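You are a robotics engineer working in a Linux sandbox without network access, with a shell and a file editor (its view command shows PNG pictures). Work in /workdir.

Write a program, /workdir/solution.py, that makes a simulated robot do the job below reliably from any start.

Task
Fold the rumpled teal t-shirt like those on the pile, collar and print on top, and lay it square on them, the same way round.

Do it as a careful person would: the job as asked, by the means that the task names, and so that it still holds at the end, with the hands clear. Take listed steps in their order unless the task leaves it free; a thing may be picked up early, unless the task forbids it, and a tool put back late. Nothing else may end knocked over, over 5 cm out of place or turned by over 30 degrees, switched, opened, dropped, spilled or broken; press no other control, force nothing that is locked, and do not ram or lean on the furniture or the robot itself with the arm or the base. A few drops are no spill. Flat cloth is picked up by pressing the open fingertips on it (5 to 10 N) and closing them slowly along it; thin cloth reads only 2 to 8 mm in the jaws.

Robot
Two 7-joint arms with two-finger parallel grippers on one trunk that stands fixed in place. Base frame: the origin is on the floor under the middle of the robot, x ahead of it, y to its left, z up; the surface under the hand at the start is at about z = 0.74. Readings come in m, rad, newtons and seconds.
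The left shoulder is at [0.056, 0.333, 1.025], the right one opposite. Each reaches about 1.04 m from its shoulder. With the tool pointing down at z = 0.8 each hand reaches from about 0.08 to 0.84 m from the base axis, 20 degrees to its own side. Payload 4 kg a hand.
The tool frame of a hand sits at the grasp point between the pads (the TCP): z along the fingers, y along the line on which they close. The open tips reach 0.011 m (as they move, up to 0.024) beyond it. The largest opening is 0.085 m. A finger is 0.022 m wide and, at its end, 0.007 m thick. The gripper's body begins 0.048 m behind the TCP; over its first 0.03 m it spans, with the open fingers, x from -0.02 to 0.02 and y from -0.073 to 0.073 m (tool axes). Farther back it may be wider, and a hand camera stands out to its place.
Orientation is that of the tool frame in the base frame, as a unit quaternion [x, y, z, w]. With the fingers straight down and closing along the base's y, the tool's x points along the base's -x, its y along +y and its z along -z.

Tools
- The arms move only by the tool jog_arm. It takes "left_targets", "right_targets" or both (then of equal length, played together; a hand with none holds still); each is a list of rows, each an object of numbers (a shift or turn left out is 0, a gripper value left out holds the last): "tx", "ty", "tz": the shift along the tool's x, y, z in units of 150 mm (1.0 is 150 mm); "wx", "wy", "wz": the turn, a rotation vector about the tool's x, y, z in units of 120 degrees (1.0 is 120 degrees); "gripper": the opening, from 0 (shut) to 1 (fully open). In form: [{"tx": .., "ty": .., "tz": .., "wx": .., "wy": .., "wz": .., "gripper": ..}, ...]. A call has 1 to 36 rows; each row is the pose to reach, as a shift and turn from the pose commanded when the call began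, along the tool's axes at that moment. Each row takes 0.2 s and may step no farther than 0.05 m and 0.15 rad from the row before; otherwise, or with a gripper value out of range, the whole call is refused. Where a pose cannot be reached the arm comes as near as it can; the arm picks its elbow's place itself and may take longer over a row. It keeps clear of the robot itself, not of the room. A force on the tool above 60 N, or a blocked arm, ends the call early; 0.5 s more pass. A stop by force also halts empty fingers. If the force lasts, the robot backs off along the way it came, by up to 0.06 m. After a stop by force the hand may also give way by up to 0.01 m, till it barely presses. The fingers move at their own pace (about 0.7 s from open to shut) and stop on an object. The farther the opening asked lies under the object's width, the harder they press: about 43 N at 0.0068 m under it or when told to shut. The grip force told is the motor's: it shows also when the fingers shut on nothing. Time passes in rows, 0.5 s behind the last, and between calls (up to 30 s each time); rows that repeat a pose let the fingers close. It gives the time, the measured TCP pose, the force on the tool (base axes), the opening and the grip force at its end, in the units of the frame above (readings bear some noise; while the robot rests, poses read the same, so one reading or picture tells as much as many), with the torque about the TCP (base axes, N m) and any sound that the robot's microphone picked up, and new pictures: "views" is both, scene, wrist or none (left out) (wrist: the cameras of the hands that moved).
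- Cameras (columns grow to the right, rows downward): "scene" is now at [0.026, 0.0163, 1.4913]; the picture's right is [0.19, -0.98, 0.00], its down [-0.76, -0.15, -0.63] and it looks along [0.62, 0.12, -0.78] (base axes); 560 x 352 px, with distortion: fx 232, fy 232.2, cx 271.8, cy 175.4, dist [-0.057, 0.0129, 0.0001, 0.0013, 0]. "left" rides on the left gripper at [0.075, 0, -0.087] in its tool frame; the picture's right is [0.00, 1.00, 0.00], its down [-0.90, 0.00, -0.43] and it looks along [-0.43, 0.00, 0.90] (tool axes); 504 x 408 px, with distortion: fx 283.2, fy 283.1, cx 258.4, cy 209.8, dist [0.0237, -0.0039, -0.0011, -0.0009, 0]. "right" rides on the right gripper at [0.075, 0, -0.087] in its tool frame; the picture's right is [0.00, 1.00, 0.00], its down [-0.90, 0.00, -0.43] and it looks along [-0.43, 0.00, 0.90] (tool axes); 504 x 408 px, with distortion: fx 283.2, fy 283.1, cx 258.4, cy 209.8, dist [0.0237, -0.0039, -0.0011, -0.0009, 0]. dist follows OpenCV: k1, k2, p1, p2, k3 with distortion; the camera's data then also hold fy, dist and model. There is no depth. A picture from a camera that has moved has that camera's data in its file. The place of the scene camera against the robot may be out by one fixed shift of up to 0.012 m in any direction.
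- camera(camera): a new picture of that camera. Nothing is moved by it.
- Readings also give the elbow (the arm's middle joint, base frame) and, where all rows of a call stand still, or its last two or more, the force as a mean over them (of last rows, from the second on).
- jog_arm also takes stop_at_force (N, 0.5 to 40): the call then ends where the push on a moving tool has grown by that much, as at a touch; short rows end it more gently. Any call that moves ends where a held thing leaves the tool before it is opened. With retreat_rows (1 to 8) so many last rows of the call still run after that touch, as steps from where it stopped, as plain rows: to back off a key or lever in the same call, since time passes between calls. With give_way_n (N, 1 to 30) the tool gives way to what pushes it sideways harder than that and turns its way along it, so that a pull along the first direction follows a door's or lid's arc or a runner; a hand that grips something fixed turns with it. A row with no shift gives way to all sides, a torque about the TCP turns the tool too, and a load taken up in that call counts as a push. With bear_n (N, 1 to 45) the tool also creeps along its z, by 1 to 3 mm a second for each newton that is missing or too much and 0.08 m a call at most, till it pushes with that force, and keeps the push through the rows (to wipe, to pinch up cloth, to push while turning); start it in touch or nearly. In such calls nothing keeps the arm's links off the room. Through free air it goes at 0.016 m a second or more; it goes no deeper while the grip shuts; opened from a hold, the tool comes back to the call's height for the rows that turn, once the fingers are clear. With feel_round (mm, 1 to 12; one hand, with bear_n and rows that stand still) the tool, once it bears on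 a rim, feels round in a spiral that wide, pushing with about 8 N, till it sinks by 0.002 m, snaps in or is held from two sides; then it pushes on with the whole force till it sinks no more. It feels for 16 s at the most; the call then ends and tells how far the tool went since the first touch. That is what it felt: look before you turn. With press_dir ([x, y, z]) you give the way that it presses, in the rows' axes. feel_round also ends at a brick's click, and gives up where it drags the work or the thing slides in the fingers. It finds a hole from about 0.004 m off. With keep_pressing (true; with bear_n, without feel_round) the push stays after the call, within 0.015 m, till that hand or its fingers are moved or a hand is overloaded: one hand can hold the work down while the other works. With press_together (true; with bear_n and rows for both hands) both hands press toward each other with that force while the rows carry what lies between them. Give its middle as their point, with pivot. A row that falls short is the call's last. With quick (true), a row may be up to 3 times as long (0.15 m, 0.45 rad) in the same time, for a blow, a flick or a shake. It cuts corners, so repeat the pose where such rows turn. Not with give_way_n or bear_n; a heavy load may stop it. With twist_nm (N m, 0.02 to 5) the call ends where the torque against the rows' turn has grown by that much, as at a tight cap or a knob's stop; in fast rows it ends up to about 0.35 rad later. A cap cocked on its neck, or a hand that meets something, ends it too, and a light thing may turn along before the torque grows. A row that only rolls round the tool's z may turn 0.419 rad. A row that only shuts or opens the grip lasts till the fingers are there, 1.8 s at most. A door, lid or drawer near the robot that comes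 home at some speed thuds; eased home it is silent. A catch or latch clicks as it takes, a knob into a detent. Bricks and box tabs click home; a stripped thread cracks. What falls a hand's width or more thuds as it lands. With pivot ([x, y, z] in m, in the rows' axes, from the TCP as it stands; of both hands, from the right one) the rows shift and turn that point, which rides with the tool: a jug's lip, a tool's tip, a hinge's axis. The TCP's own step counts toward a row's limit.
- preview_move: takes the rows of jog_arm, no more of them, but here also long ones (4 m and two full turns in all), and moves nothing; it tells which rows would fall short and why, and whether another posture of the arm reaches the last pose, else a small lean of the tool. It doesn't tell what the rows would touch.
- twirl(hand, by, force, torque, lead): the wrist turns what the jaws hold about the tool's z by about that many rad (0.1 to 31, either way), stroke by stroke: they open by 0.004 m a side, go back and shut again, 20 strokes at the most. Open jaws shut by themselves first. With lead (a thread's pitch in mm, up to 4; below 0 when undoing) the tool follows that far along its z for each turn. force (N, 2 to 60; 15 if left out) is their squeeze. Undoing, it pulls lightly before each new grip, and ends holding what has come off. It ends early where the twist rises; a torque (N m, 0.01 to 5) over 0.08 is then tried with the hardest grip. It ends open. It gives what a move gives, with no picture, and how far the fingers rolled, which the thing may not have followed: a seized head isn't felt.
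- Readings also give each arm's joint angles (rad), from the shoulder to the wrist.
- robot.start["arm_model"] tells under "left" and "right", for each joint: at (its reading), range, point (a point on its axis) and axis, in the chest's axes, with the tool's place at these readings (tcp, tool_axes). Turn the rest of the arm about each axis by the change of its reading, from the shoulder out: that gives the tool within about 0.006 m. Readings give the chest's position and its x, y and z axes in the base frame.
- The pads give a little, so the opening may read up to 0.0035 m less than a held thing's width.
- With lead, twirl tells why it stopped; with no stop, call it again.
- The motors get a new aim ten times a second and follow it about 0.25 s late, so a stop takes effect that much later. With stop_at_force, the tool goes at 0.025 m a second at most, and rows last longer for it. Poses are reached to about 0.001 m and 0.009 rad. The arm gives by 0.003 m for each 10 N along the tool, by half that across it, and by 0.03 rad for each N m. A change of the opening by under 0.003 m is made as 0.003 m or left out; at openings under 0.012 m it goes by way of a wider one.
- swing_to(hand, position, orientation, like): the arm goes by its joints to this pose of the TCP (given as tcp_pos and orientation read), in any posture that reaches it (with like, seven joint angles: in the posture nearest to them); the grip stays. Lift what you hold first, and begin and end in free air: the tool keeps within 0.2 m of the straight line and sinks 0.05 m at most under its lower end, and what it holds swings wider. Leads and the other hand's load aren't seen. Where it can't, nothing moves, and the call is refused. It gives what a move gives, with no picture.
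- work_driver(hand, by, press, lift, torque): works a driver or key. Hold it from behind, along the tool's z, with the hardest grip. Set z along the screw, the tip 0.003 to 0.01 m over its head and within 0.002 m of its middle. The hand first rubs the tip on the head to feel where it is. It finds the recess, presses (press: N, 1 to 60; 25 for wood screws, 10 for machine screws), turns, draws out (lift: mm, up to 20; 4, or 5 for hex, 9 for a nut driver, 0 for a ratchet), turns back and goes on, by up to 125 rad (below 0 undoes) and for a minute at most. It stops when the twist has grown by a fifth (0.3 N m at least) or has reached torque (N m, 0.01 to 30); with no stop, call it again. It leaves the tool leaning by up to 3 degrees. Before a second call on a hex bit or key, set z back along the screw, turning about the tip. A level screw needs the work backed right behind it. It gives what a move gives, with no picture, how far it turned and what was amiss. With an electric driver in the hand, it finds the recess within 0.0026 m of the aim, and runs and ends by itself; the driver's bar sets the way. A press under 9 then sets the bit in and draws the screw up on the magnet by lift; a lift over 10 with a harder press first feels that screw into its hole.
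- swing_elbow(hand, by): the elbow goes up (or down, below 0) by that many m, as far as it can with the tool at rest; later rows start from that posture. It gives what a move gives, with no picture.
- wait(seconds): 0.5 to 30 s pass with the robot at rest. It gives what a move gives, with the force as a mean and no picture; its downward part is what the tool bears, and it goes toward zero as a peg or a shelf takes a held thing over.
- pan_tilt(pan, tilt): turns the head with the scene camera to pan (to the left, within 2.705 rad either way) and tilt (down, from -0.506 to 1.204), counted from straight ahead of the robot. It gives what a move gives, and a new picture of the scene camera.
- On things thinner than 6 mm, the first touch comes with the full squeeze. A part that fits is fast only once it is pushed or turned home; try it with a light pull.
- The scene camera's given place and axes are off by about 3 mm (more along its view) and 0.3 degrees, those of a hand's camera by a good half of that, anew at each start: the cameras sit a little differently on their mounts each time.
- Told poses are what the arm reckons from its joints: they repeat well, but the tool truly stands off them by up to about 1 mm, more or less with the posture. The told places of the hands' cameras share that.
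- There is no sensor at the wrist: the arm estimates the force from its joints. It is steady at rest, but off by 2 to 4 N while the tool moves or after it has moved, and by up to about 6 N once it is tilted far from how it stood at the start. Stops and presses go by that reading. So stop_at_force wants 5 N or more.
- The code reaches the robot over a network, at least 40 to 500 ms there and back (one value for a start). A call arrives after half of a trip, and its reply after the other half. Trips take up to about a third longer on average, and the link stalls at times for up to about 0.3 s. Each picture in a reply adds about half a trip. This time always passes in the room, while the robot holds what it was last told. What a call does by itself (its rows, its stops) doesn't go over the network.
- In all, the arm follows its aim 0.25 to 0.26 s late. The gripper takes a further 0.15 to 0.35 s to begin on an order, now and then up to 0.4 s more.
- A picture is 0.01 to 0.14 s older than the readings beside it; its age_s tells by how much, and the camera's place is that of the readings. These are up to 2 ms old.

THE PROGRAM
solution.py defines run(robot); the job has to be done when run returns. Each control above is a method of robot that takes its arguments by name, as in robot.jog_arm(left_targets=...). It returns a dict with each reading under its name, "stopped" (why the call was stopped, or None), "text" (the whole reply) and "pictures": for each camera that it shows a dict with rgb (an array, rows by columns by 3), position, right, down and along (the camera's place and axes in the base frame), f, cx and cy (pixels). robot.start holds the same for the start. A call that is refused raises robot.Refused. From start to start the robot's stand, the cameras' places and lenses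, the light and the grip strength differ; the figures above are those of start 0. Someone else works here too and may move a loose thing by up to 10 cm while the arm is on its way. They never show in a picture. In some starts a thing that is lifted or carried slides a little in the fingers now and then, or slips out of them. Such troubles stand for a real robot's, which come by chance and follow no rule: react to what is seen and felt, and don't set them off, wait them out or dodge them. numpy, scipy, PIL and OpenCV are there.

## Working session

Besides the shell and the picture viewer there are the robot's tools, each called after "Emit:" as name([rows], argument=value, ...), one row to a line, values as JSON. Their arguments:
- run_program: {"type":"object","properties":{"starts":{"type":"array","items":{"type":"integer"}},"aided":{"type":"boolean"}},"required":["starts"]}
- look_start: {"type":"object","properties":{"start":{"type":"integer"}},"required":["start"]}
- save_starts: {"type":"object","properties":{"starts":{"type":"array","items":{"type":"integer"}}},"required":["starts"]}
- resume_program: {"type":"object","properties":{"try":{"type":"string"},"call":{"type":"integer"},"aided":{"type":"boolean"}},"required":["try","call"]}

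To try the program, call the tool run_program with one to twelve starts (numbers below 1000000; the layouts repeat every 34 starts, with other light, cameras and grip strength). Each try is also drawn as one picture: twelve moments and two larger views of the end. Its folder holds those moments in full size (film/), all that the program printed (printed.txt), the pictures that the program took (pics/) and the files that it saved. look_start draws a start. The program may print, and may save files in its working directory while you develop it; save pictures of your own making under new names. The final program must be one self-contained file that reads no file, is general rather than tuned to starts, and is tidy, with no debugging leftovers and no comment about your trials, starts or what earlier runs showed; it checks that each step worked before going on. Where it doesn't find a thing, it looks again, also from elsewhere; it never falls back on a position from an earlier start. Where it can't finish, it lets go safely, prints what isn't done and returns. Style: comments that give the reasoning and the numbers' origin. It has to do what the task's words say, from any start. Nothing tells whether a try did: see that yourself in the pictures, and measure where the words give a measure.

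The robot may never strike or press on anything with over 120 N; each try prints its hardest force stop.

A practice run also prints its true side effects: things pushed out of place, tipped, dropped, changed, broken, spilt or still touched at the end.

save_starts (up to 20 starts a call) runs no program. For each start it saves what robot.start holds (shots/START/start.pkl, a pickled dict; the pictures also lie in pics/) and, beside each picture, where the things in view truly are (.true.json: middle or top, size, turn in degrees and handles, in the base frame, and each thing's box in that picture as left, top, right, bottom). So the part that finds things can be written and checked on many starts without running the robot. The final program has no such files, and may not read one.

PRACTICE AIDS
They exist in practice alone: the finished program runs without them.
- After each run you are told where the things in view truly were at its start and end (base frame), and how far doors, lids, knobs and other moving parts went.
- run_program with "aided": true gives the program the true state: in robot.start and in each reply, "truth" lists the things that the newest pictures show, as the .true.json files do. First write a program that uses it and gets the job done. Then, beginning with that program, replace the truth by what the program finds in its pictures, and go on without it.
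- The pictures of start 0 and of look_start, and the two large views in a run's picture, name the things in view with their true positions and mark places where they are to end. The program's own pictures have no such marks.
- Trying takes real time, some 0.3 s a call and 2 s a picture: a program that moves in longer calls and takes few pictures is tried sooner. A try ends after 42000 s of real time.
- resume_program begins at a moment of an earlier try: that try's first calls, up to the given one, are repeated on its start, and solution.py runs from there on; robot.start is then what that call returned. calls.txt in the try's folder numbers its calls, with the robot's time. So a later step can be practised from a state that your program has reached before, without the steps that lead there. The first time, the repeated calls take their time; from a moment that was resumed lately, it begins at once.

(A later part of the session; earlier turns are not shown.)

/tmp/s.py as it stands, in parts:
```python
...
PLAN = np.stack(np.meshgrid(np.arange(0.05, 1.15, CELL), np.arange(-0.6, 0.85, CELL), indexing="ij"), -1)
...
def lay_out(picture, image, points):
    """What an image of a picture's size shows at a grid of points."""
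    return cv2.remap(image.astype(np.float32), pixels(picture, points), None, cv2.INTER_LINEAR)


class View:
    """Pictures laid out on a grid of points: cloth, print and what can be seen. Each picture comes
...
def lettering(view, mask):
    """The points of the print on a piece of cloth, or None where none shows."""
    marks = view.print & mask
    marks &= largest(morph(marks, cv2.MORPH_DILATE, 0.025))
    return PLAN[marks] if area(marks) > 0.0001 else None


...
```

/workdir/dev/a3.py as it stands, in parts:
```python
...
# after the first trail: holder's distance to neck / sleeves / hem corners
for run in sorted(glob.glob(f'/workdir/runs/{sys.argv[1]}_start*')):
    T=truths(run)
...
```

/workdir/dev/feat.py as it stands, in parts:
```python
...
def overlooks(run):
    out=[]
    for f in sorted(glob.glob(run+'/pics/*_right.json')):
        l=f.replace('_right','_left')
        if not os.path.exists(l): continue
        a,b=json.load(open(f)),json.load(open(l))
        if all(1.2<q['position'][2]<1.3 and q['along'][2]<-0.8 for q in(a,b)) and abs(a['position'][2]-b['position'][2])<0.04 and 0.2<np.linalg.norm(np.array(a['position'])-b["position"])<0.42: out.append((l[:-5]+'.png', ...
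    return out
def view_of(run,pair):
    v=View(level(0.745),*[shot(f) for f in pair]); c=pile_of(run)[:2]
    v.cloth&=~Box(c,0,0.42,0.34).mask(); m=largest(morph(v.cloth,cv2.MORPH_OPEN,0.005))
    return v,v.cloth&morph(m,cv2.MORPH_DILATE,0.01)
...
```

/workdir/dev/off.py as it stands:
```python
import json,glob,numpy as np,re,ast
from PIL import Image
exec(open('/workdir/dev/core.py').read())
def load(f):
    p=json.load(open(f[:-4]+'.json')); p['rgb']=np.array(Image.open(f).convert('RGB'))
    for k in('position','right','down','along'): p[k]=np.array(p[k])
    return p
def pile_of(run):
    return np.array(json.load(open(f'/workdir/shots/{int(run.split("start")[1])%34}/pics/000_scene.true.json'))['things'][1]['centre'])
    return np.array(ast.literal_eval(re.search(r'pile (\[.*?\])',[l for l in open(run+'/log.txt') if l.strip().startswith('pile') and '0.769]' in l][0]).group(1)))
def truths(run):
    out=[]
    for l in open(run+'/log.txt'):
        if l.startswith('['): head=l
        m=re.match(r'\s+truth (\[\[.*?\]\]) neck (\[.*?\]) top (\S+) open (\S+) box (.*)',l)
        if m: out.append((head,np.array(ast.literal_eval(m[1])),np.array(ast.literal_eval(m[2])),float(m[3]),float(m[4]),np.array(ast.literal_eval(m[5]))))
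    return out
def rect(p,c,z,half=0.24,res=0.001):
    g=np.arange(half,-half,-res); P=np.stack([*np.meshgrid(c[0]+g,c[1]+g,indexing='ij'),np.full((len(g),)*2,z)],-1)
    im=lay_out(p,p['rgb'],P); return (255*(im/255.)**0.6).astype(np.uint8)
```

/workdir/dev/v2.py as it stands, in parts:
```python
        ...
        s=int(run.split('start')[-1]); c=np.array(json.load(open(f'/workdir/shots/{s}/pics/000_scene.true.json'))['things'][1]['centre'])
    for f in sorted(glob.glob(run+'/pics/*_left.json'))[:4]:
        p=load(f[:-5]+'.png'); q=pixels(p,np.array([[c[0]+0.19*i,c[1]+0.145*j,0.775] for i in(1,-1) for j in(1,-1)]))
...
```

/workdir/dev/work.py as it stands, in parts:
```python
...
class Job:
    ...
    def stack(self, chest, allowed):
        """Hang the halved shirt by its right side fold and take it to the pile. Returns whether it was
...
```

View /workdir/dev/t1.png

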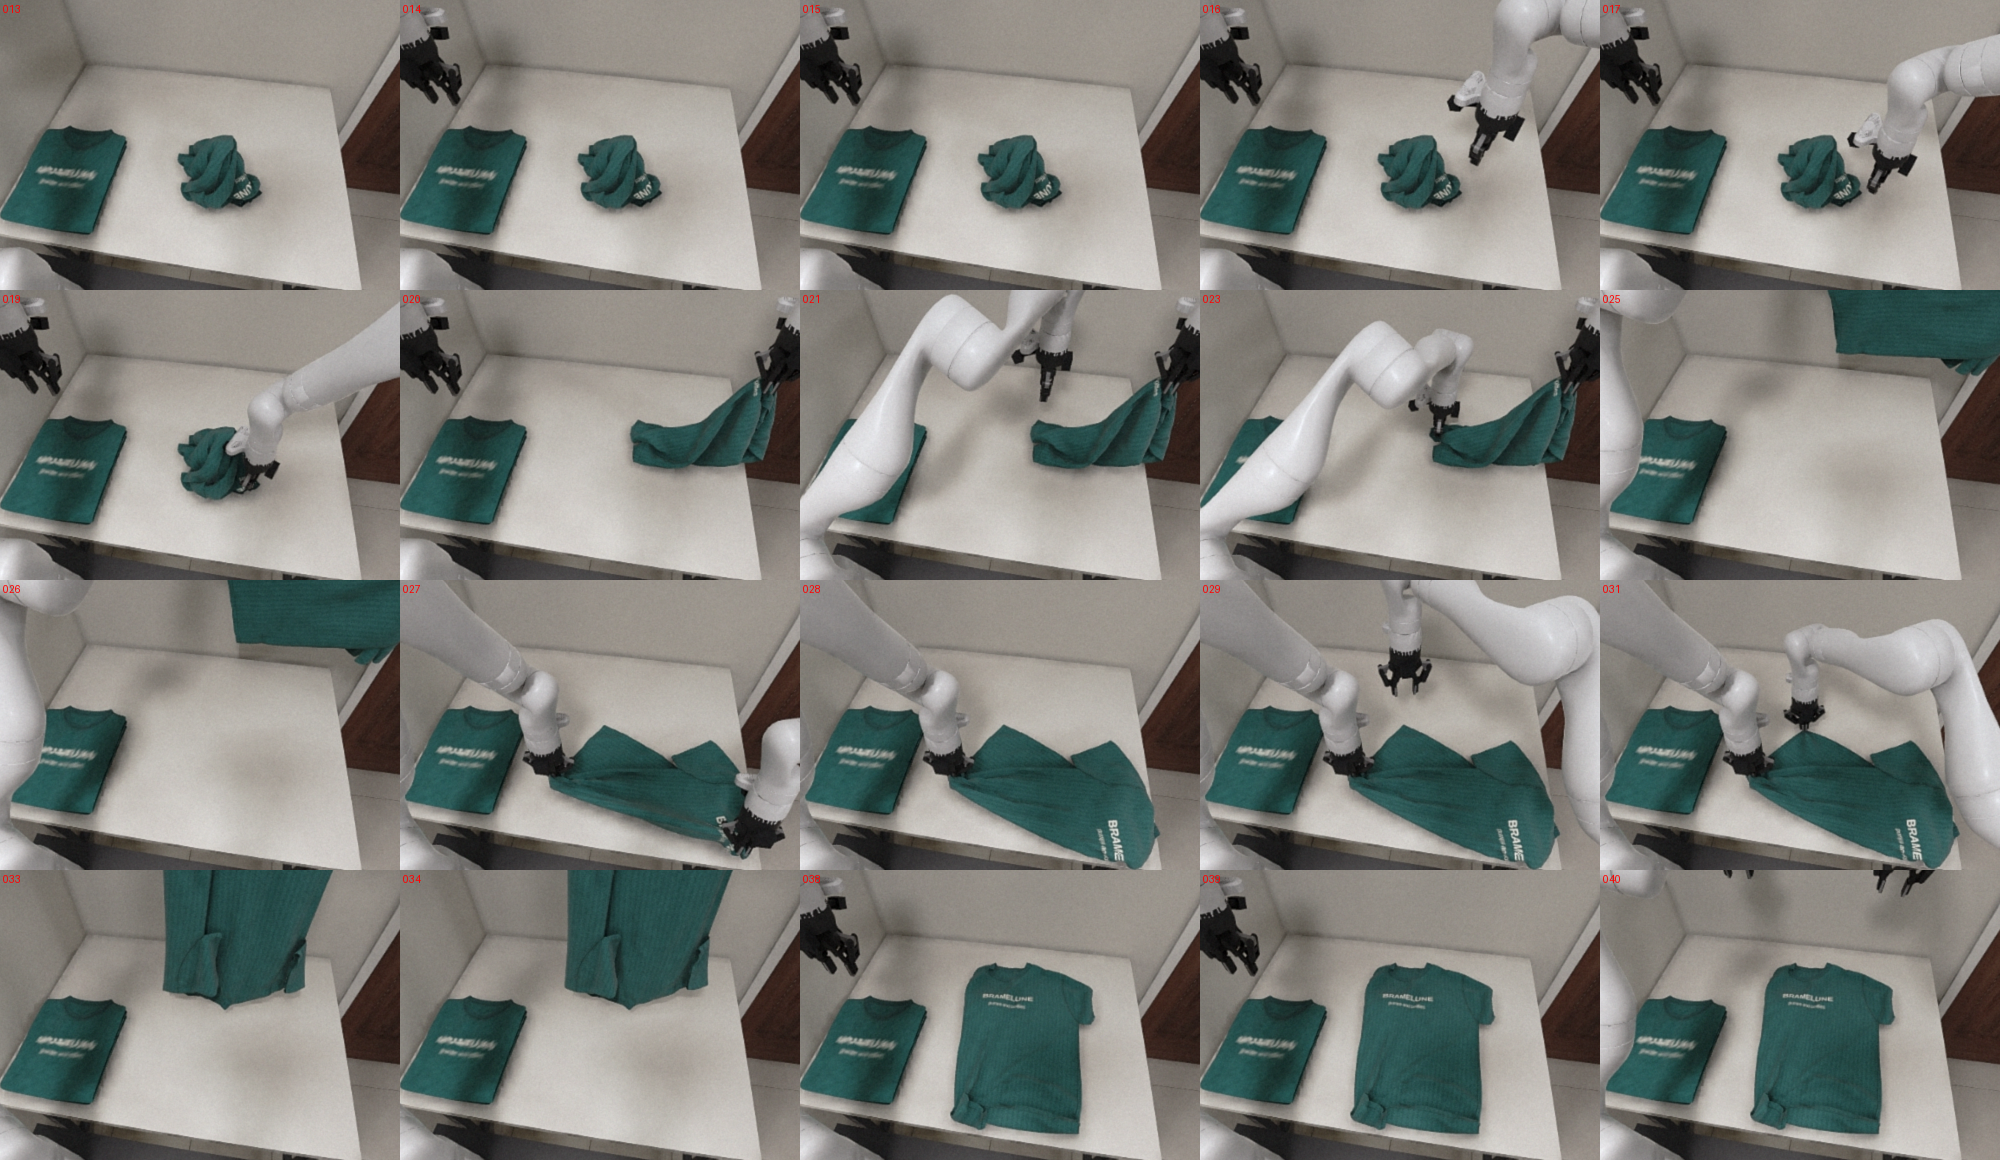

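View /workdir/dev/t.png

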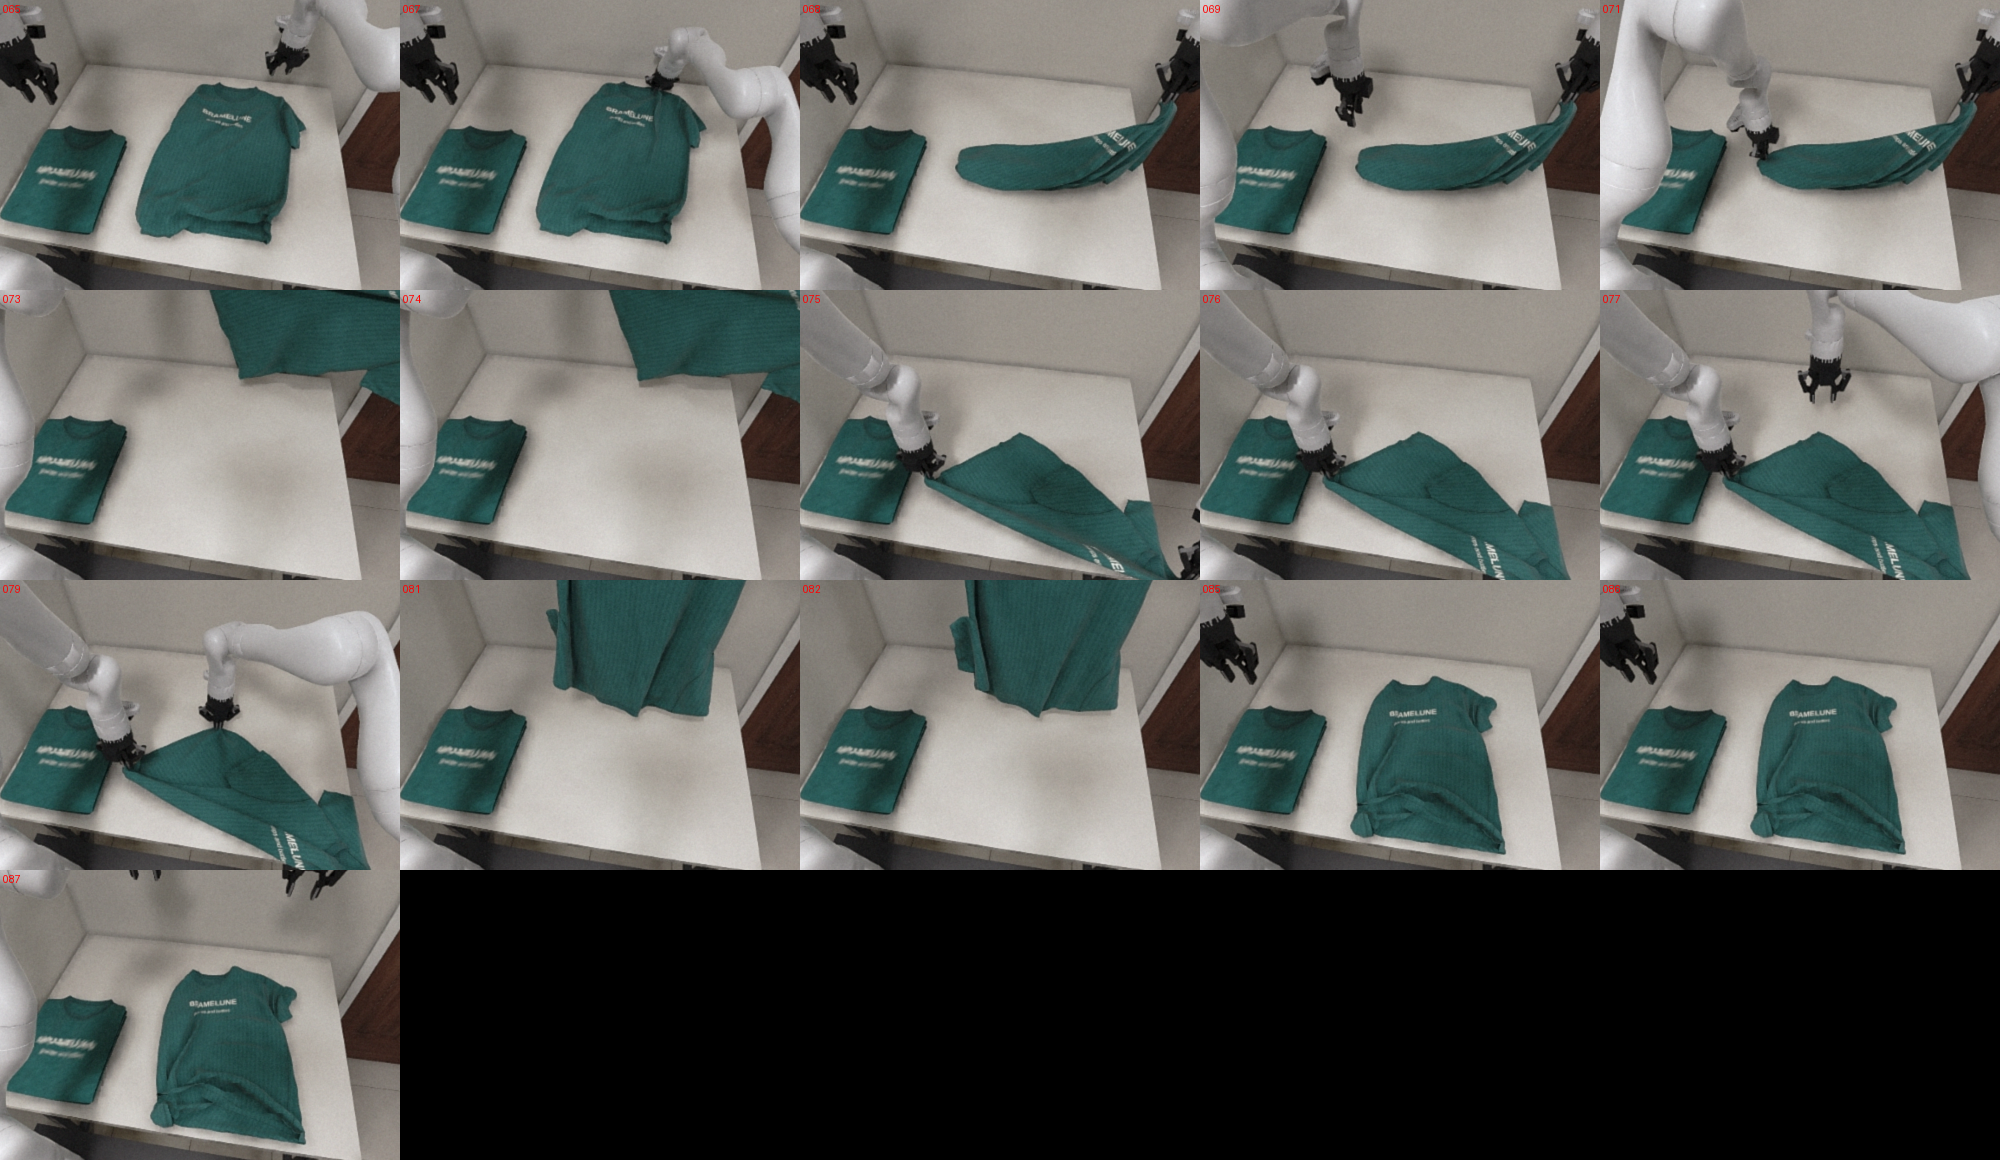

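```bash
cd /workdir/dev; cat > v15.py <<'E'
import sys,glob,json,numpy as np
from PIL import Image,ImageDraw
# rows: chosen scene pictures per start
rows=[]
for spec in sys.argv[2:]:
    s,ns=spec.split('='); run=f'/workdir/runs/{sys.argv[1]}_start{s}'
    fs=sorted(glob.glob(run+'/pics/*_scene.png'))
    if ':' in ns: a,b=map(int,ns.split(':')); fs=[f for f in fs if a<=int(f.split('/')[-1][:3])<=b]
    else: fs=[f'{run}/pics/{int(n):03d}_scene.png' for n in ns.split(',')]
    rows+= [(s,f) for f in fs]
w,h,cols=285,240,7
S=Image.new('RGB',(w*cols,h*-(-len(rows)//cols)))
for k,(s,f) in enumerate(rows):
    im=Image.open(f).convert('RGB').crop((110,0,490,320)).resize((w,h),Image.LANCZOS); ImageDraw.Draw(im).text((3,3),s+'/'+f.split('/')[-1][:3],fill=(255,0,0)); S.paste(im,(w*(k%cols),h*(k//cols)))
S.save('t.png')
E
python v15.py 016 131=19:39 136=19:38 133=19:46
```

```text
(no output)
```

View /workdir/dev/t.png

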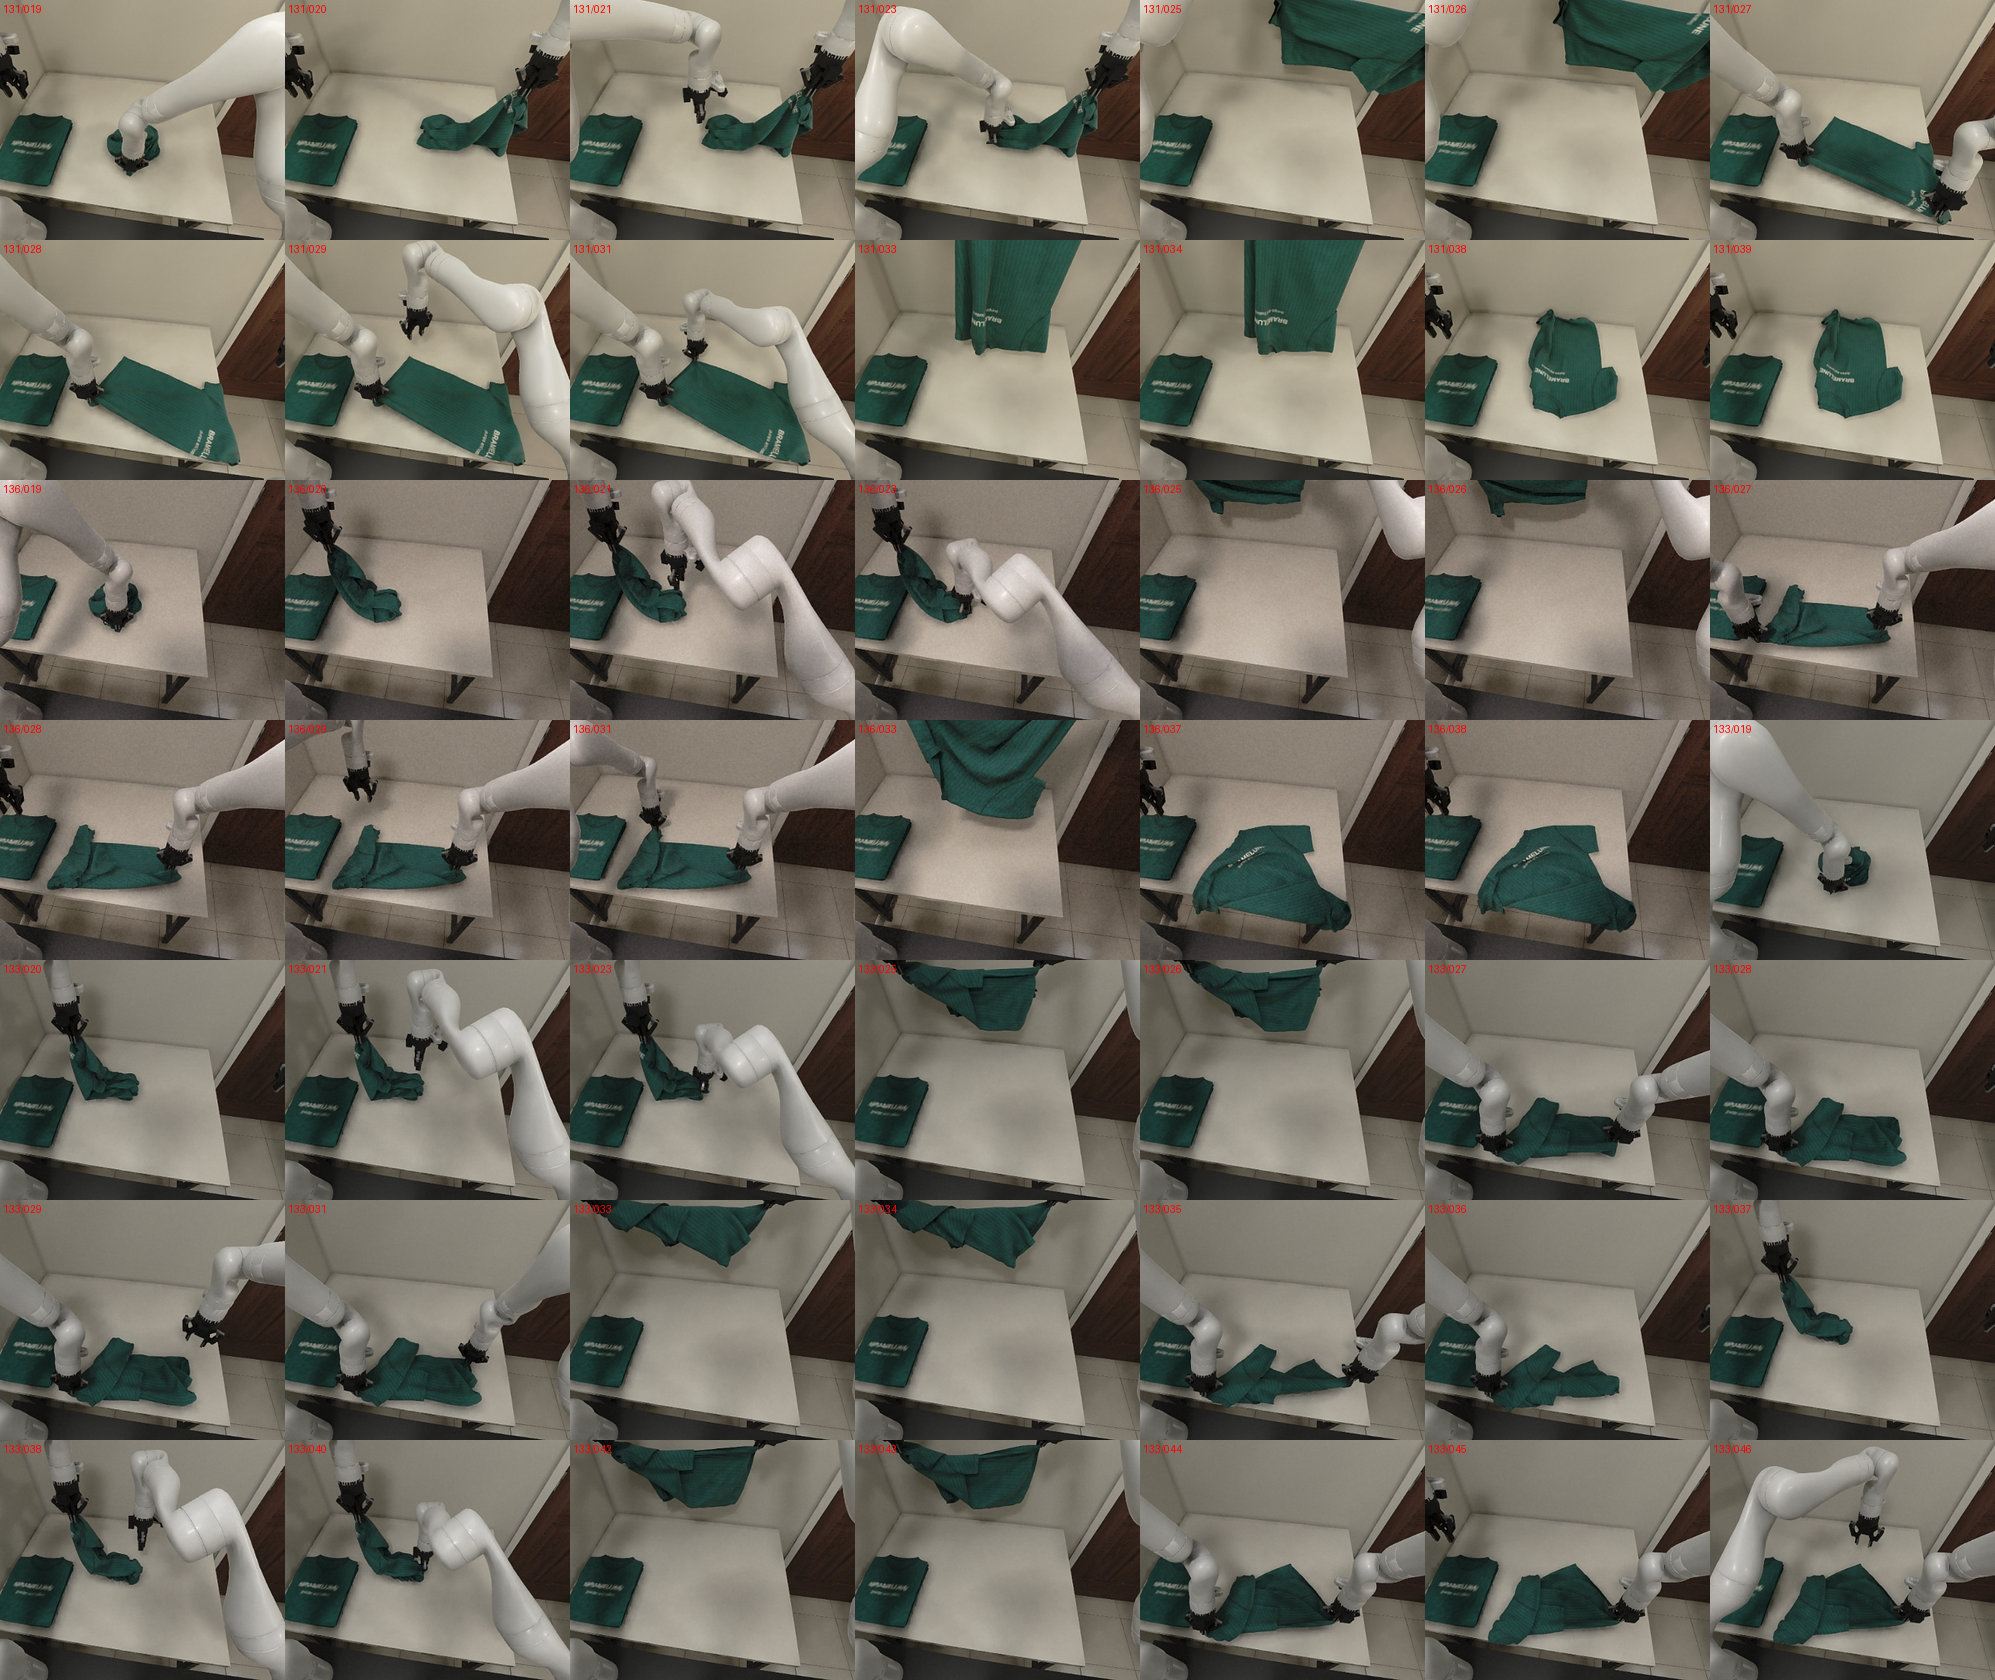

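```bash
cd /workdir/dev; ls ../runs/016_start132/pics | grep "^1[6-9].*png" | tr '\n' ' '; echo; ls ../runs/016_start130/pics | grep "^0[6-9].*png" | tr '\n' ' '; echo; sed -n 58,86p ../runs/016_start130/calls.txt | tr '\n' ';'; cat > v16.py <<'E'
from feat import *
ims=[]
def half(s,k):
    run=f'/workdir/runs/016_start{s}'; pair=overlooks(run)[k]; v,m=view_of(run,pair); P=lettering(v,m); c=P.mean(0)
    g=np.arange(0.3,-0.3,-0.001); G=np.stack([*np.meshgrid(c[0]+g,c[1]+g,indexing='ij'),np.full((len(g),)*2,0.748)],-1)
    im,nearest=None,np.full(G.shape[:2],np.inf)
    for p,h in v.shots:
        sh=lay_out(p,p['rgb'],G); d=np.linalg.norm(G-p['position'],axis=-1); better=(lay_out(p,~h,G)>0.5)&(d<nearest); nearest[better]=d[better]
        im=sh if im is None else np.where(better[...,None],sh,im)
    return np.rot90((255*np.clip(im/200.,0,1)**0.7).astype(np.uint8),-1)
ims=[half(140,4),half(132,12)]
run='/workdir/runs/016_start132'
f=[f for f in sorted(glob.glob(run+'/pics/*_left.png')) if 175<int(f.split('/')[-1][:3])<195][0]; print(f)
ims.append(rect(load(f),pile_of(run),0.795,half=0.3))
Image.fromarray(np.hstack(ims)).save('t1.png')
E
python v16.py; python v15.py 016 130=62:90
```

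```text
160_scene.png 162_scene.png 165_scene.png 166_scene.png 167_left.png 167_right.png 167_scene.png 168_left.png 168_right.png 168_scene.png 169_scene.png 171_scene.png 177_scene.png 188_left.png 188_right.png 188_scene.png 191_scene.png 193_scene.png 194_right.png 194_scene.png 196_scene.png 198_scene.png 199_scene.png 
060_scene.png 061_left.png 061_right.png 061_scene.png 062_left.png 062_right.png 062_scene.png 063_scene.png 065_scene.png 072_scene.png 077_scene.png 088_scene.png 092_left.png 092_right.png 092_scene.png 
58 200.3 s jog_arm;59 204.0 s jog_arm;60 205.9 s jog_arm;61 209.8 s jog_arm;62 214.4 s jog_arm;63 221.3 s jog_arm;64 223.2 s wait;65 227.4 s jog_arm;66 230.8 s jog_arm;67 234.0 s jog_arm;68 236.8 s jog_arm;69 241.1 s jog_arm;70 243.6 s jog_arm;71 244.9 s jog_arm;72 248.2 s jog_arm;73 250.2 s jog_arm;74 252.9 s jog_arm;75 254.1 s jog_arm;76 255.8 s jog_arm;77 258.2 s jog_arm;78 259.4 s jog_arm;79 261.0 s jog_arm;80 263.5 s jog_arm;81 264.8 s jog_arm;82 267.2 s jog_arm;83 269.2 s jog_arm;84 271.8 s jog_arm;85 273.0 s jog_arm;86 278.5 s jog_arm;/workdir/runs/016_start132/pics/188_left.png
```

View /workdir/dev/t1.png

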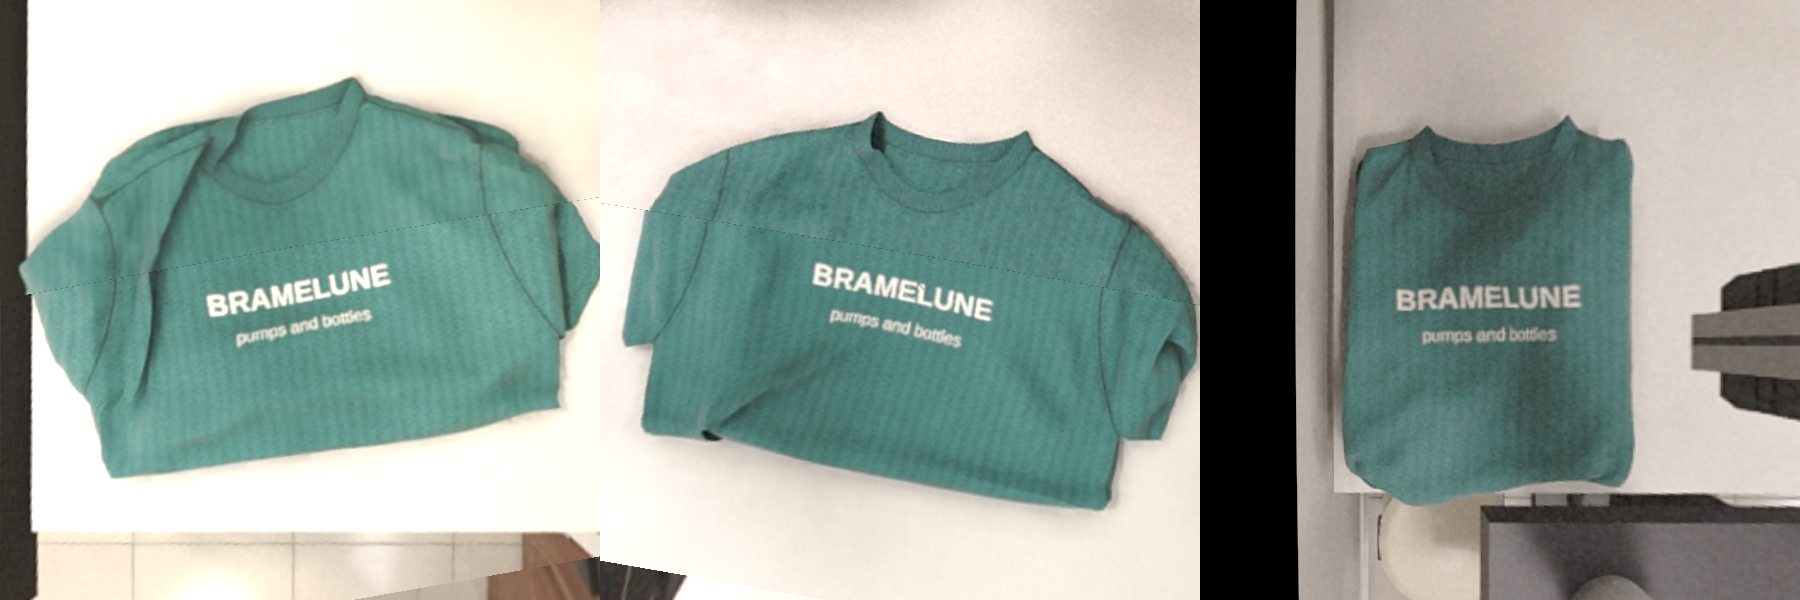

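View /workdir/dev/t.png

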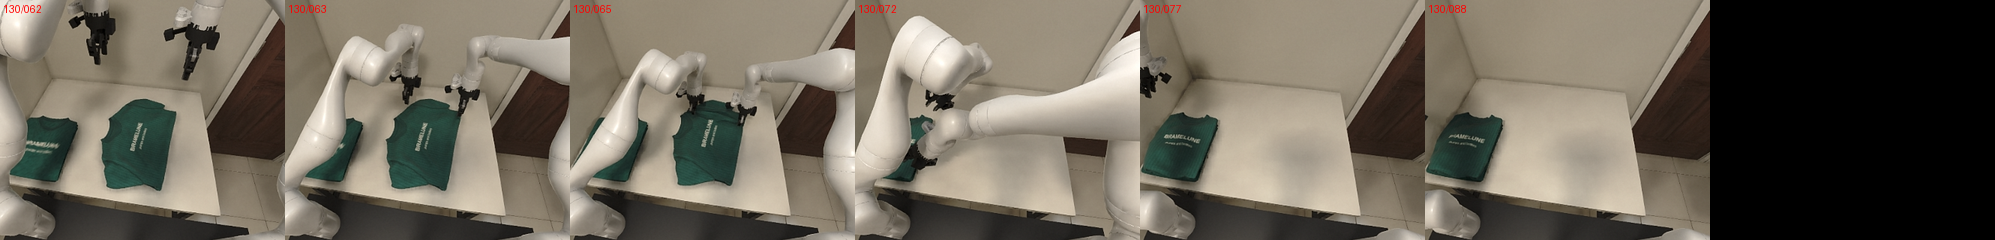

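```bash
cd /workdir/dev; cat > v17.py <<'E'
from feat import *
tiles=[]
for run in sorted(glob.glob(f'/workdir/runs/{sys.argv[1]}_start*')):
    s=run[-3:]
    fs=sorted(glob.glob(run+'/pics/*_left.json')+glob.glob(run+'/pics/*_right.json')); nums=[f.split('/')[-1][:3] for f in fs]
    for f,n in zip(fs,nums):
        if nums.count(n)!=1: continue
        sc=f'{run}/pics/{int(n)-1:03d}_scene.png'
        if not os.path.exists(sc) or f'{int(n)-1:03d}' in nums: continue
        p=load(sc); q=load(f[:-5]+'.png')
        # a trail: the picture two calls before is a squeeze or let-go; tell by the cloth rising to a hand
        wall=np.dstack([np.full(PLAN.shape[:2],0.55),PLAN[...,1],PLAN[...,0]+0.4]); v=View(wall,(p,np.zeros(p['rgb'].shape[:2],bool)))
        side=-1 if 'left' in f else 1
        if (v.cloth&(abs(wall[...,2]-0.99)<0.02)&(abs(wall[...,1]-side*0.28)<0.1)).sum()<60 or v.cloth[(abs(wall[...,2]-0.99)<0.02)&(abs(wall[...,1])<0.1)].any(): continue
        c=q['position']+q['along']*0.0; g=np.arange(0.25,-0.25,-0.00125)
        G=np.stack([*np.meshgrid(0.55+g*0.6,-side*0.03+g*0.6,indexing='ij'),np.full((len(g),)*2,0.75)],-1)
        im=lay_out(q,q['rgb'],G); im=(255*np.clip(im/220.,0,1)**0.6).astype(np.uint8); im=cv2.resize(im,(280,280),interpolation=cv2.INTER_AREA)
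        if side==1: im=np.ascontiguousarray(im[:,::-1])
        cv2.putText(im,f'{s}/{n}',(3,16),0,0.6,(255,0,0),2); tiles.append(im)
cols=7
tiles+= [np.zeros_like(tiles[0])]*(-len(tiles)%cols)
Image.fromarray(np.vstack([np.hstack(tiles[i:i+cols]) for i in range(0,len(tiles),cols)])).save('t.png')
E
python v17.py "01[56]"
```

```text
(no output)
```

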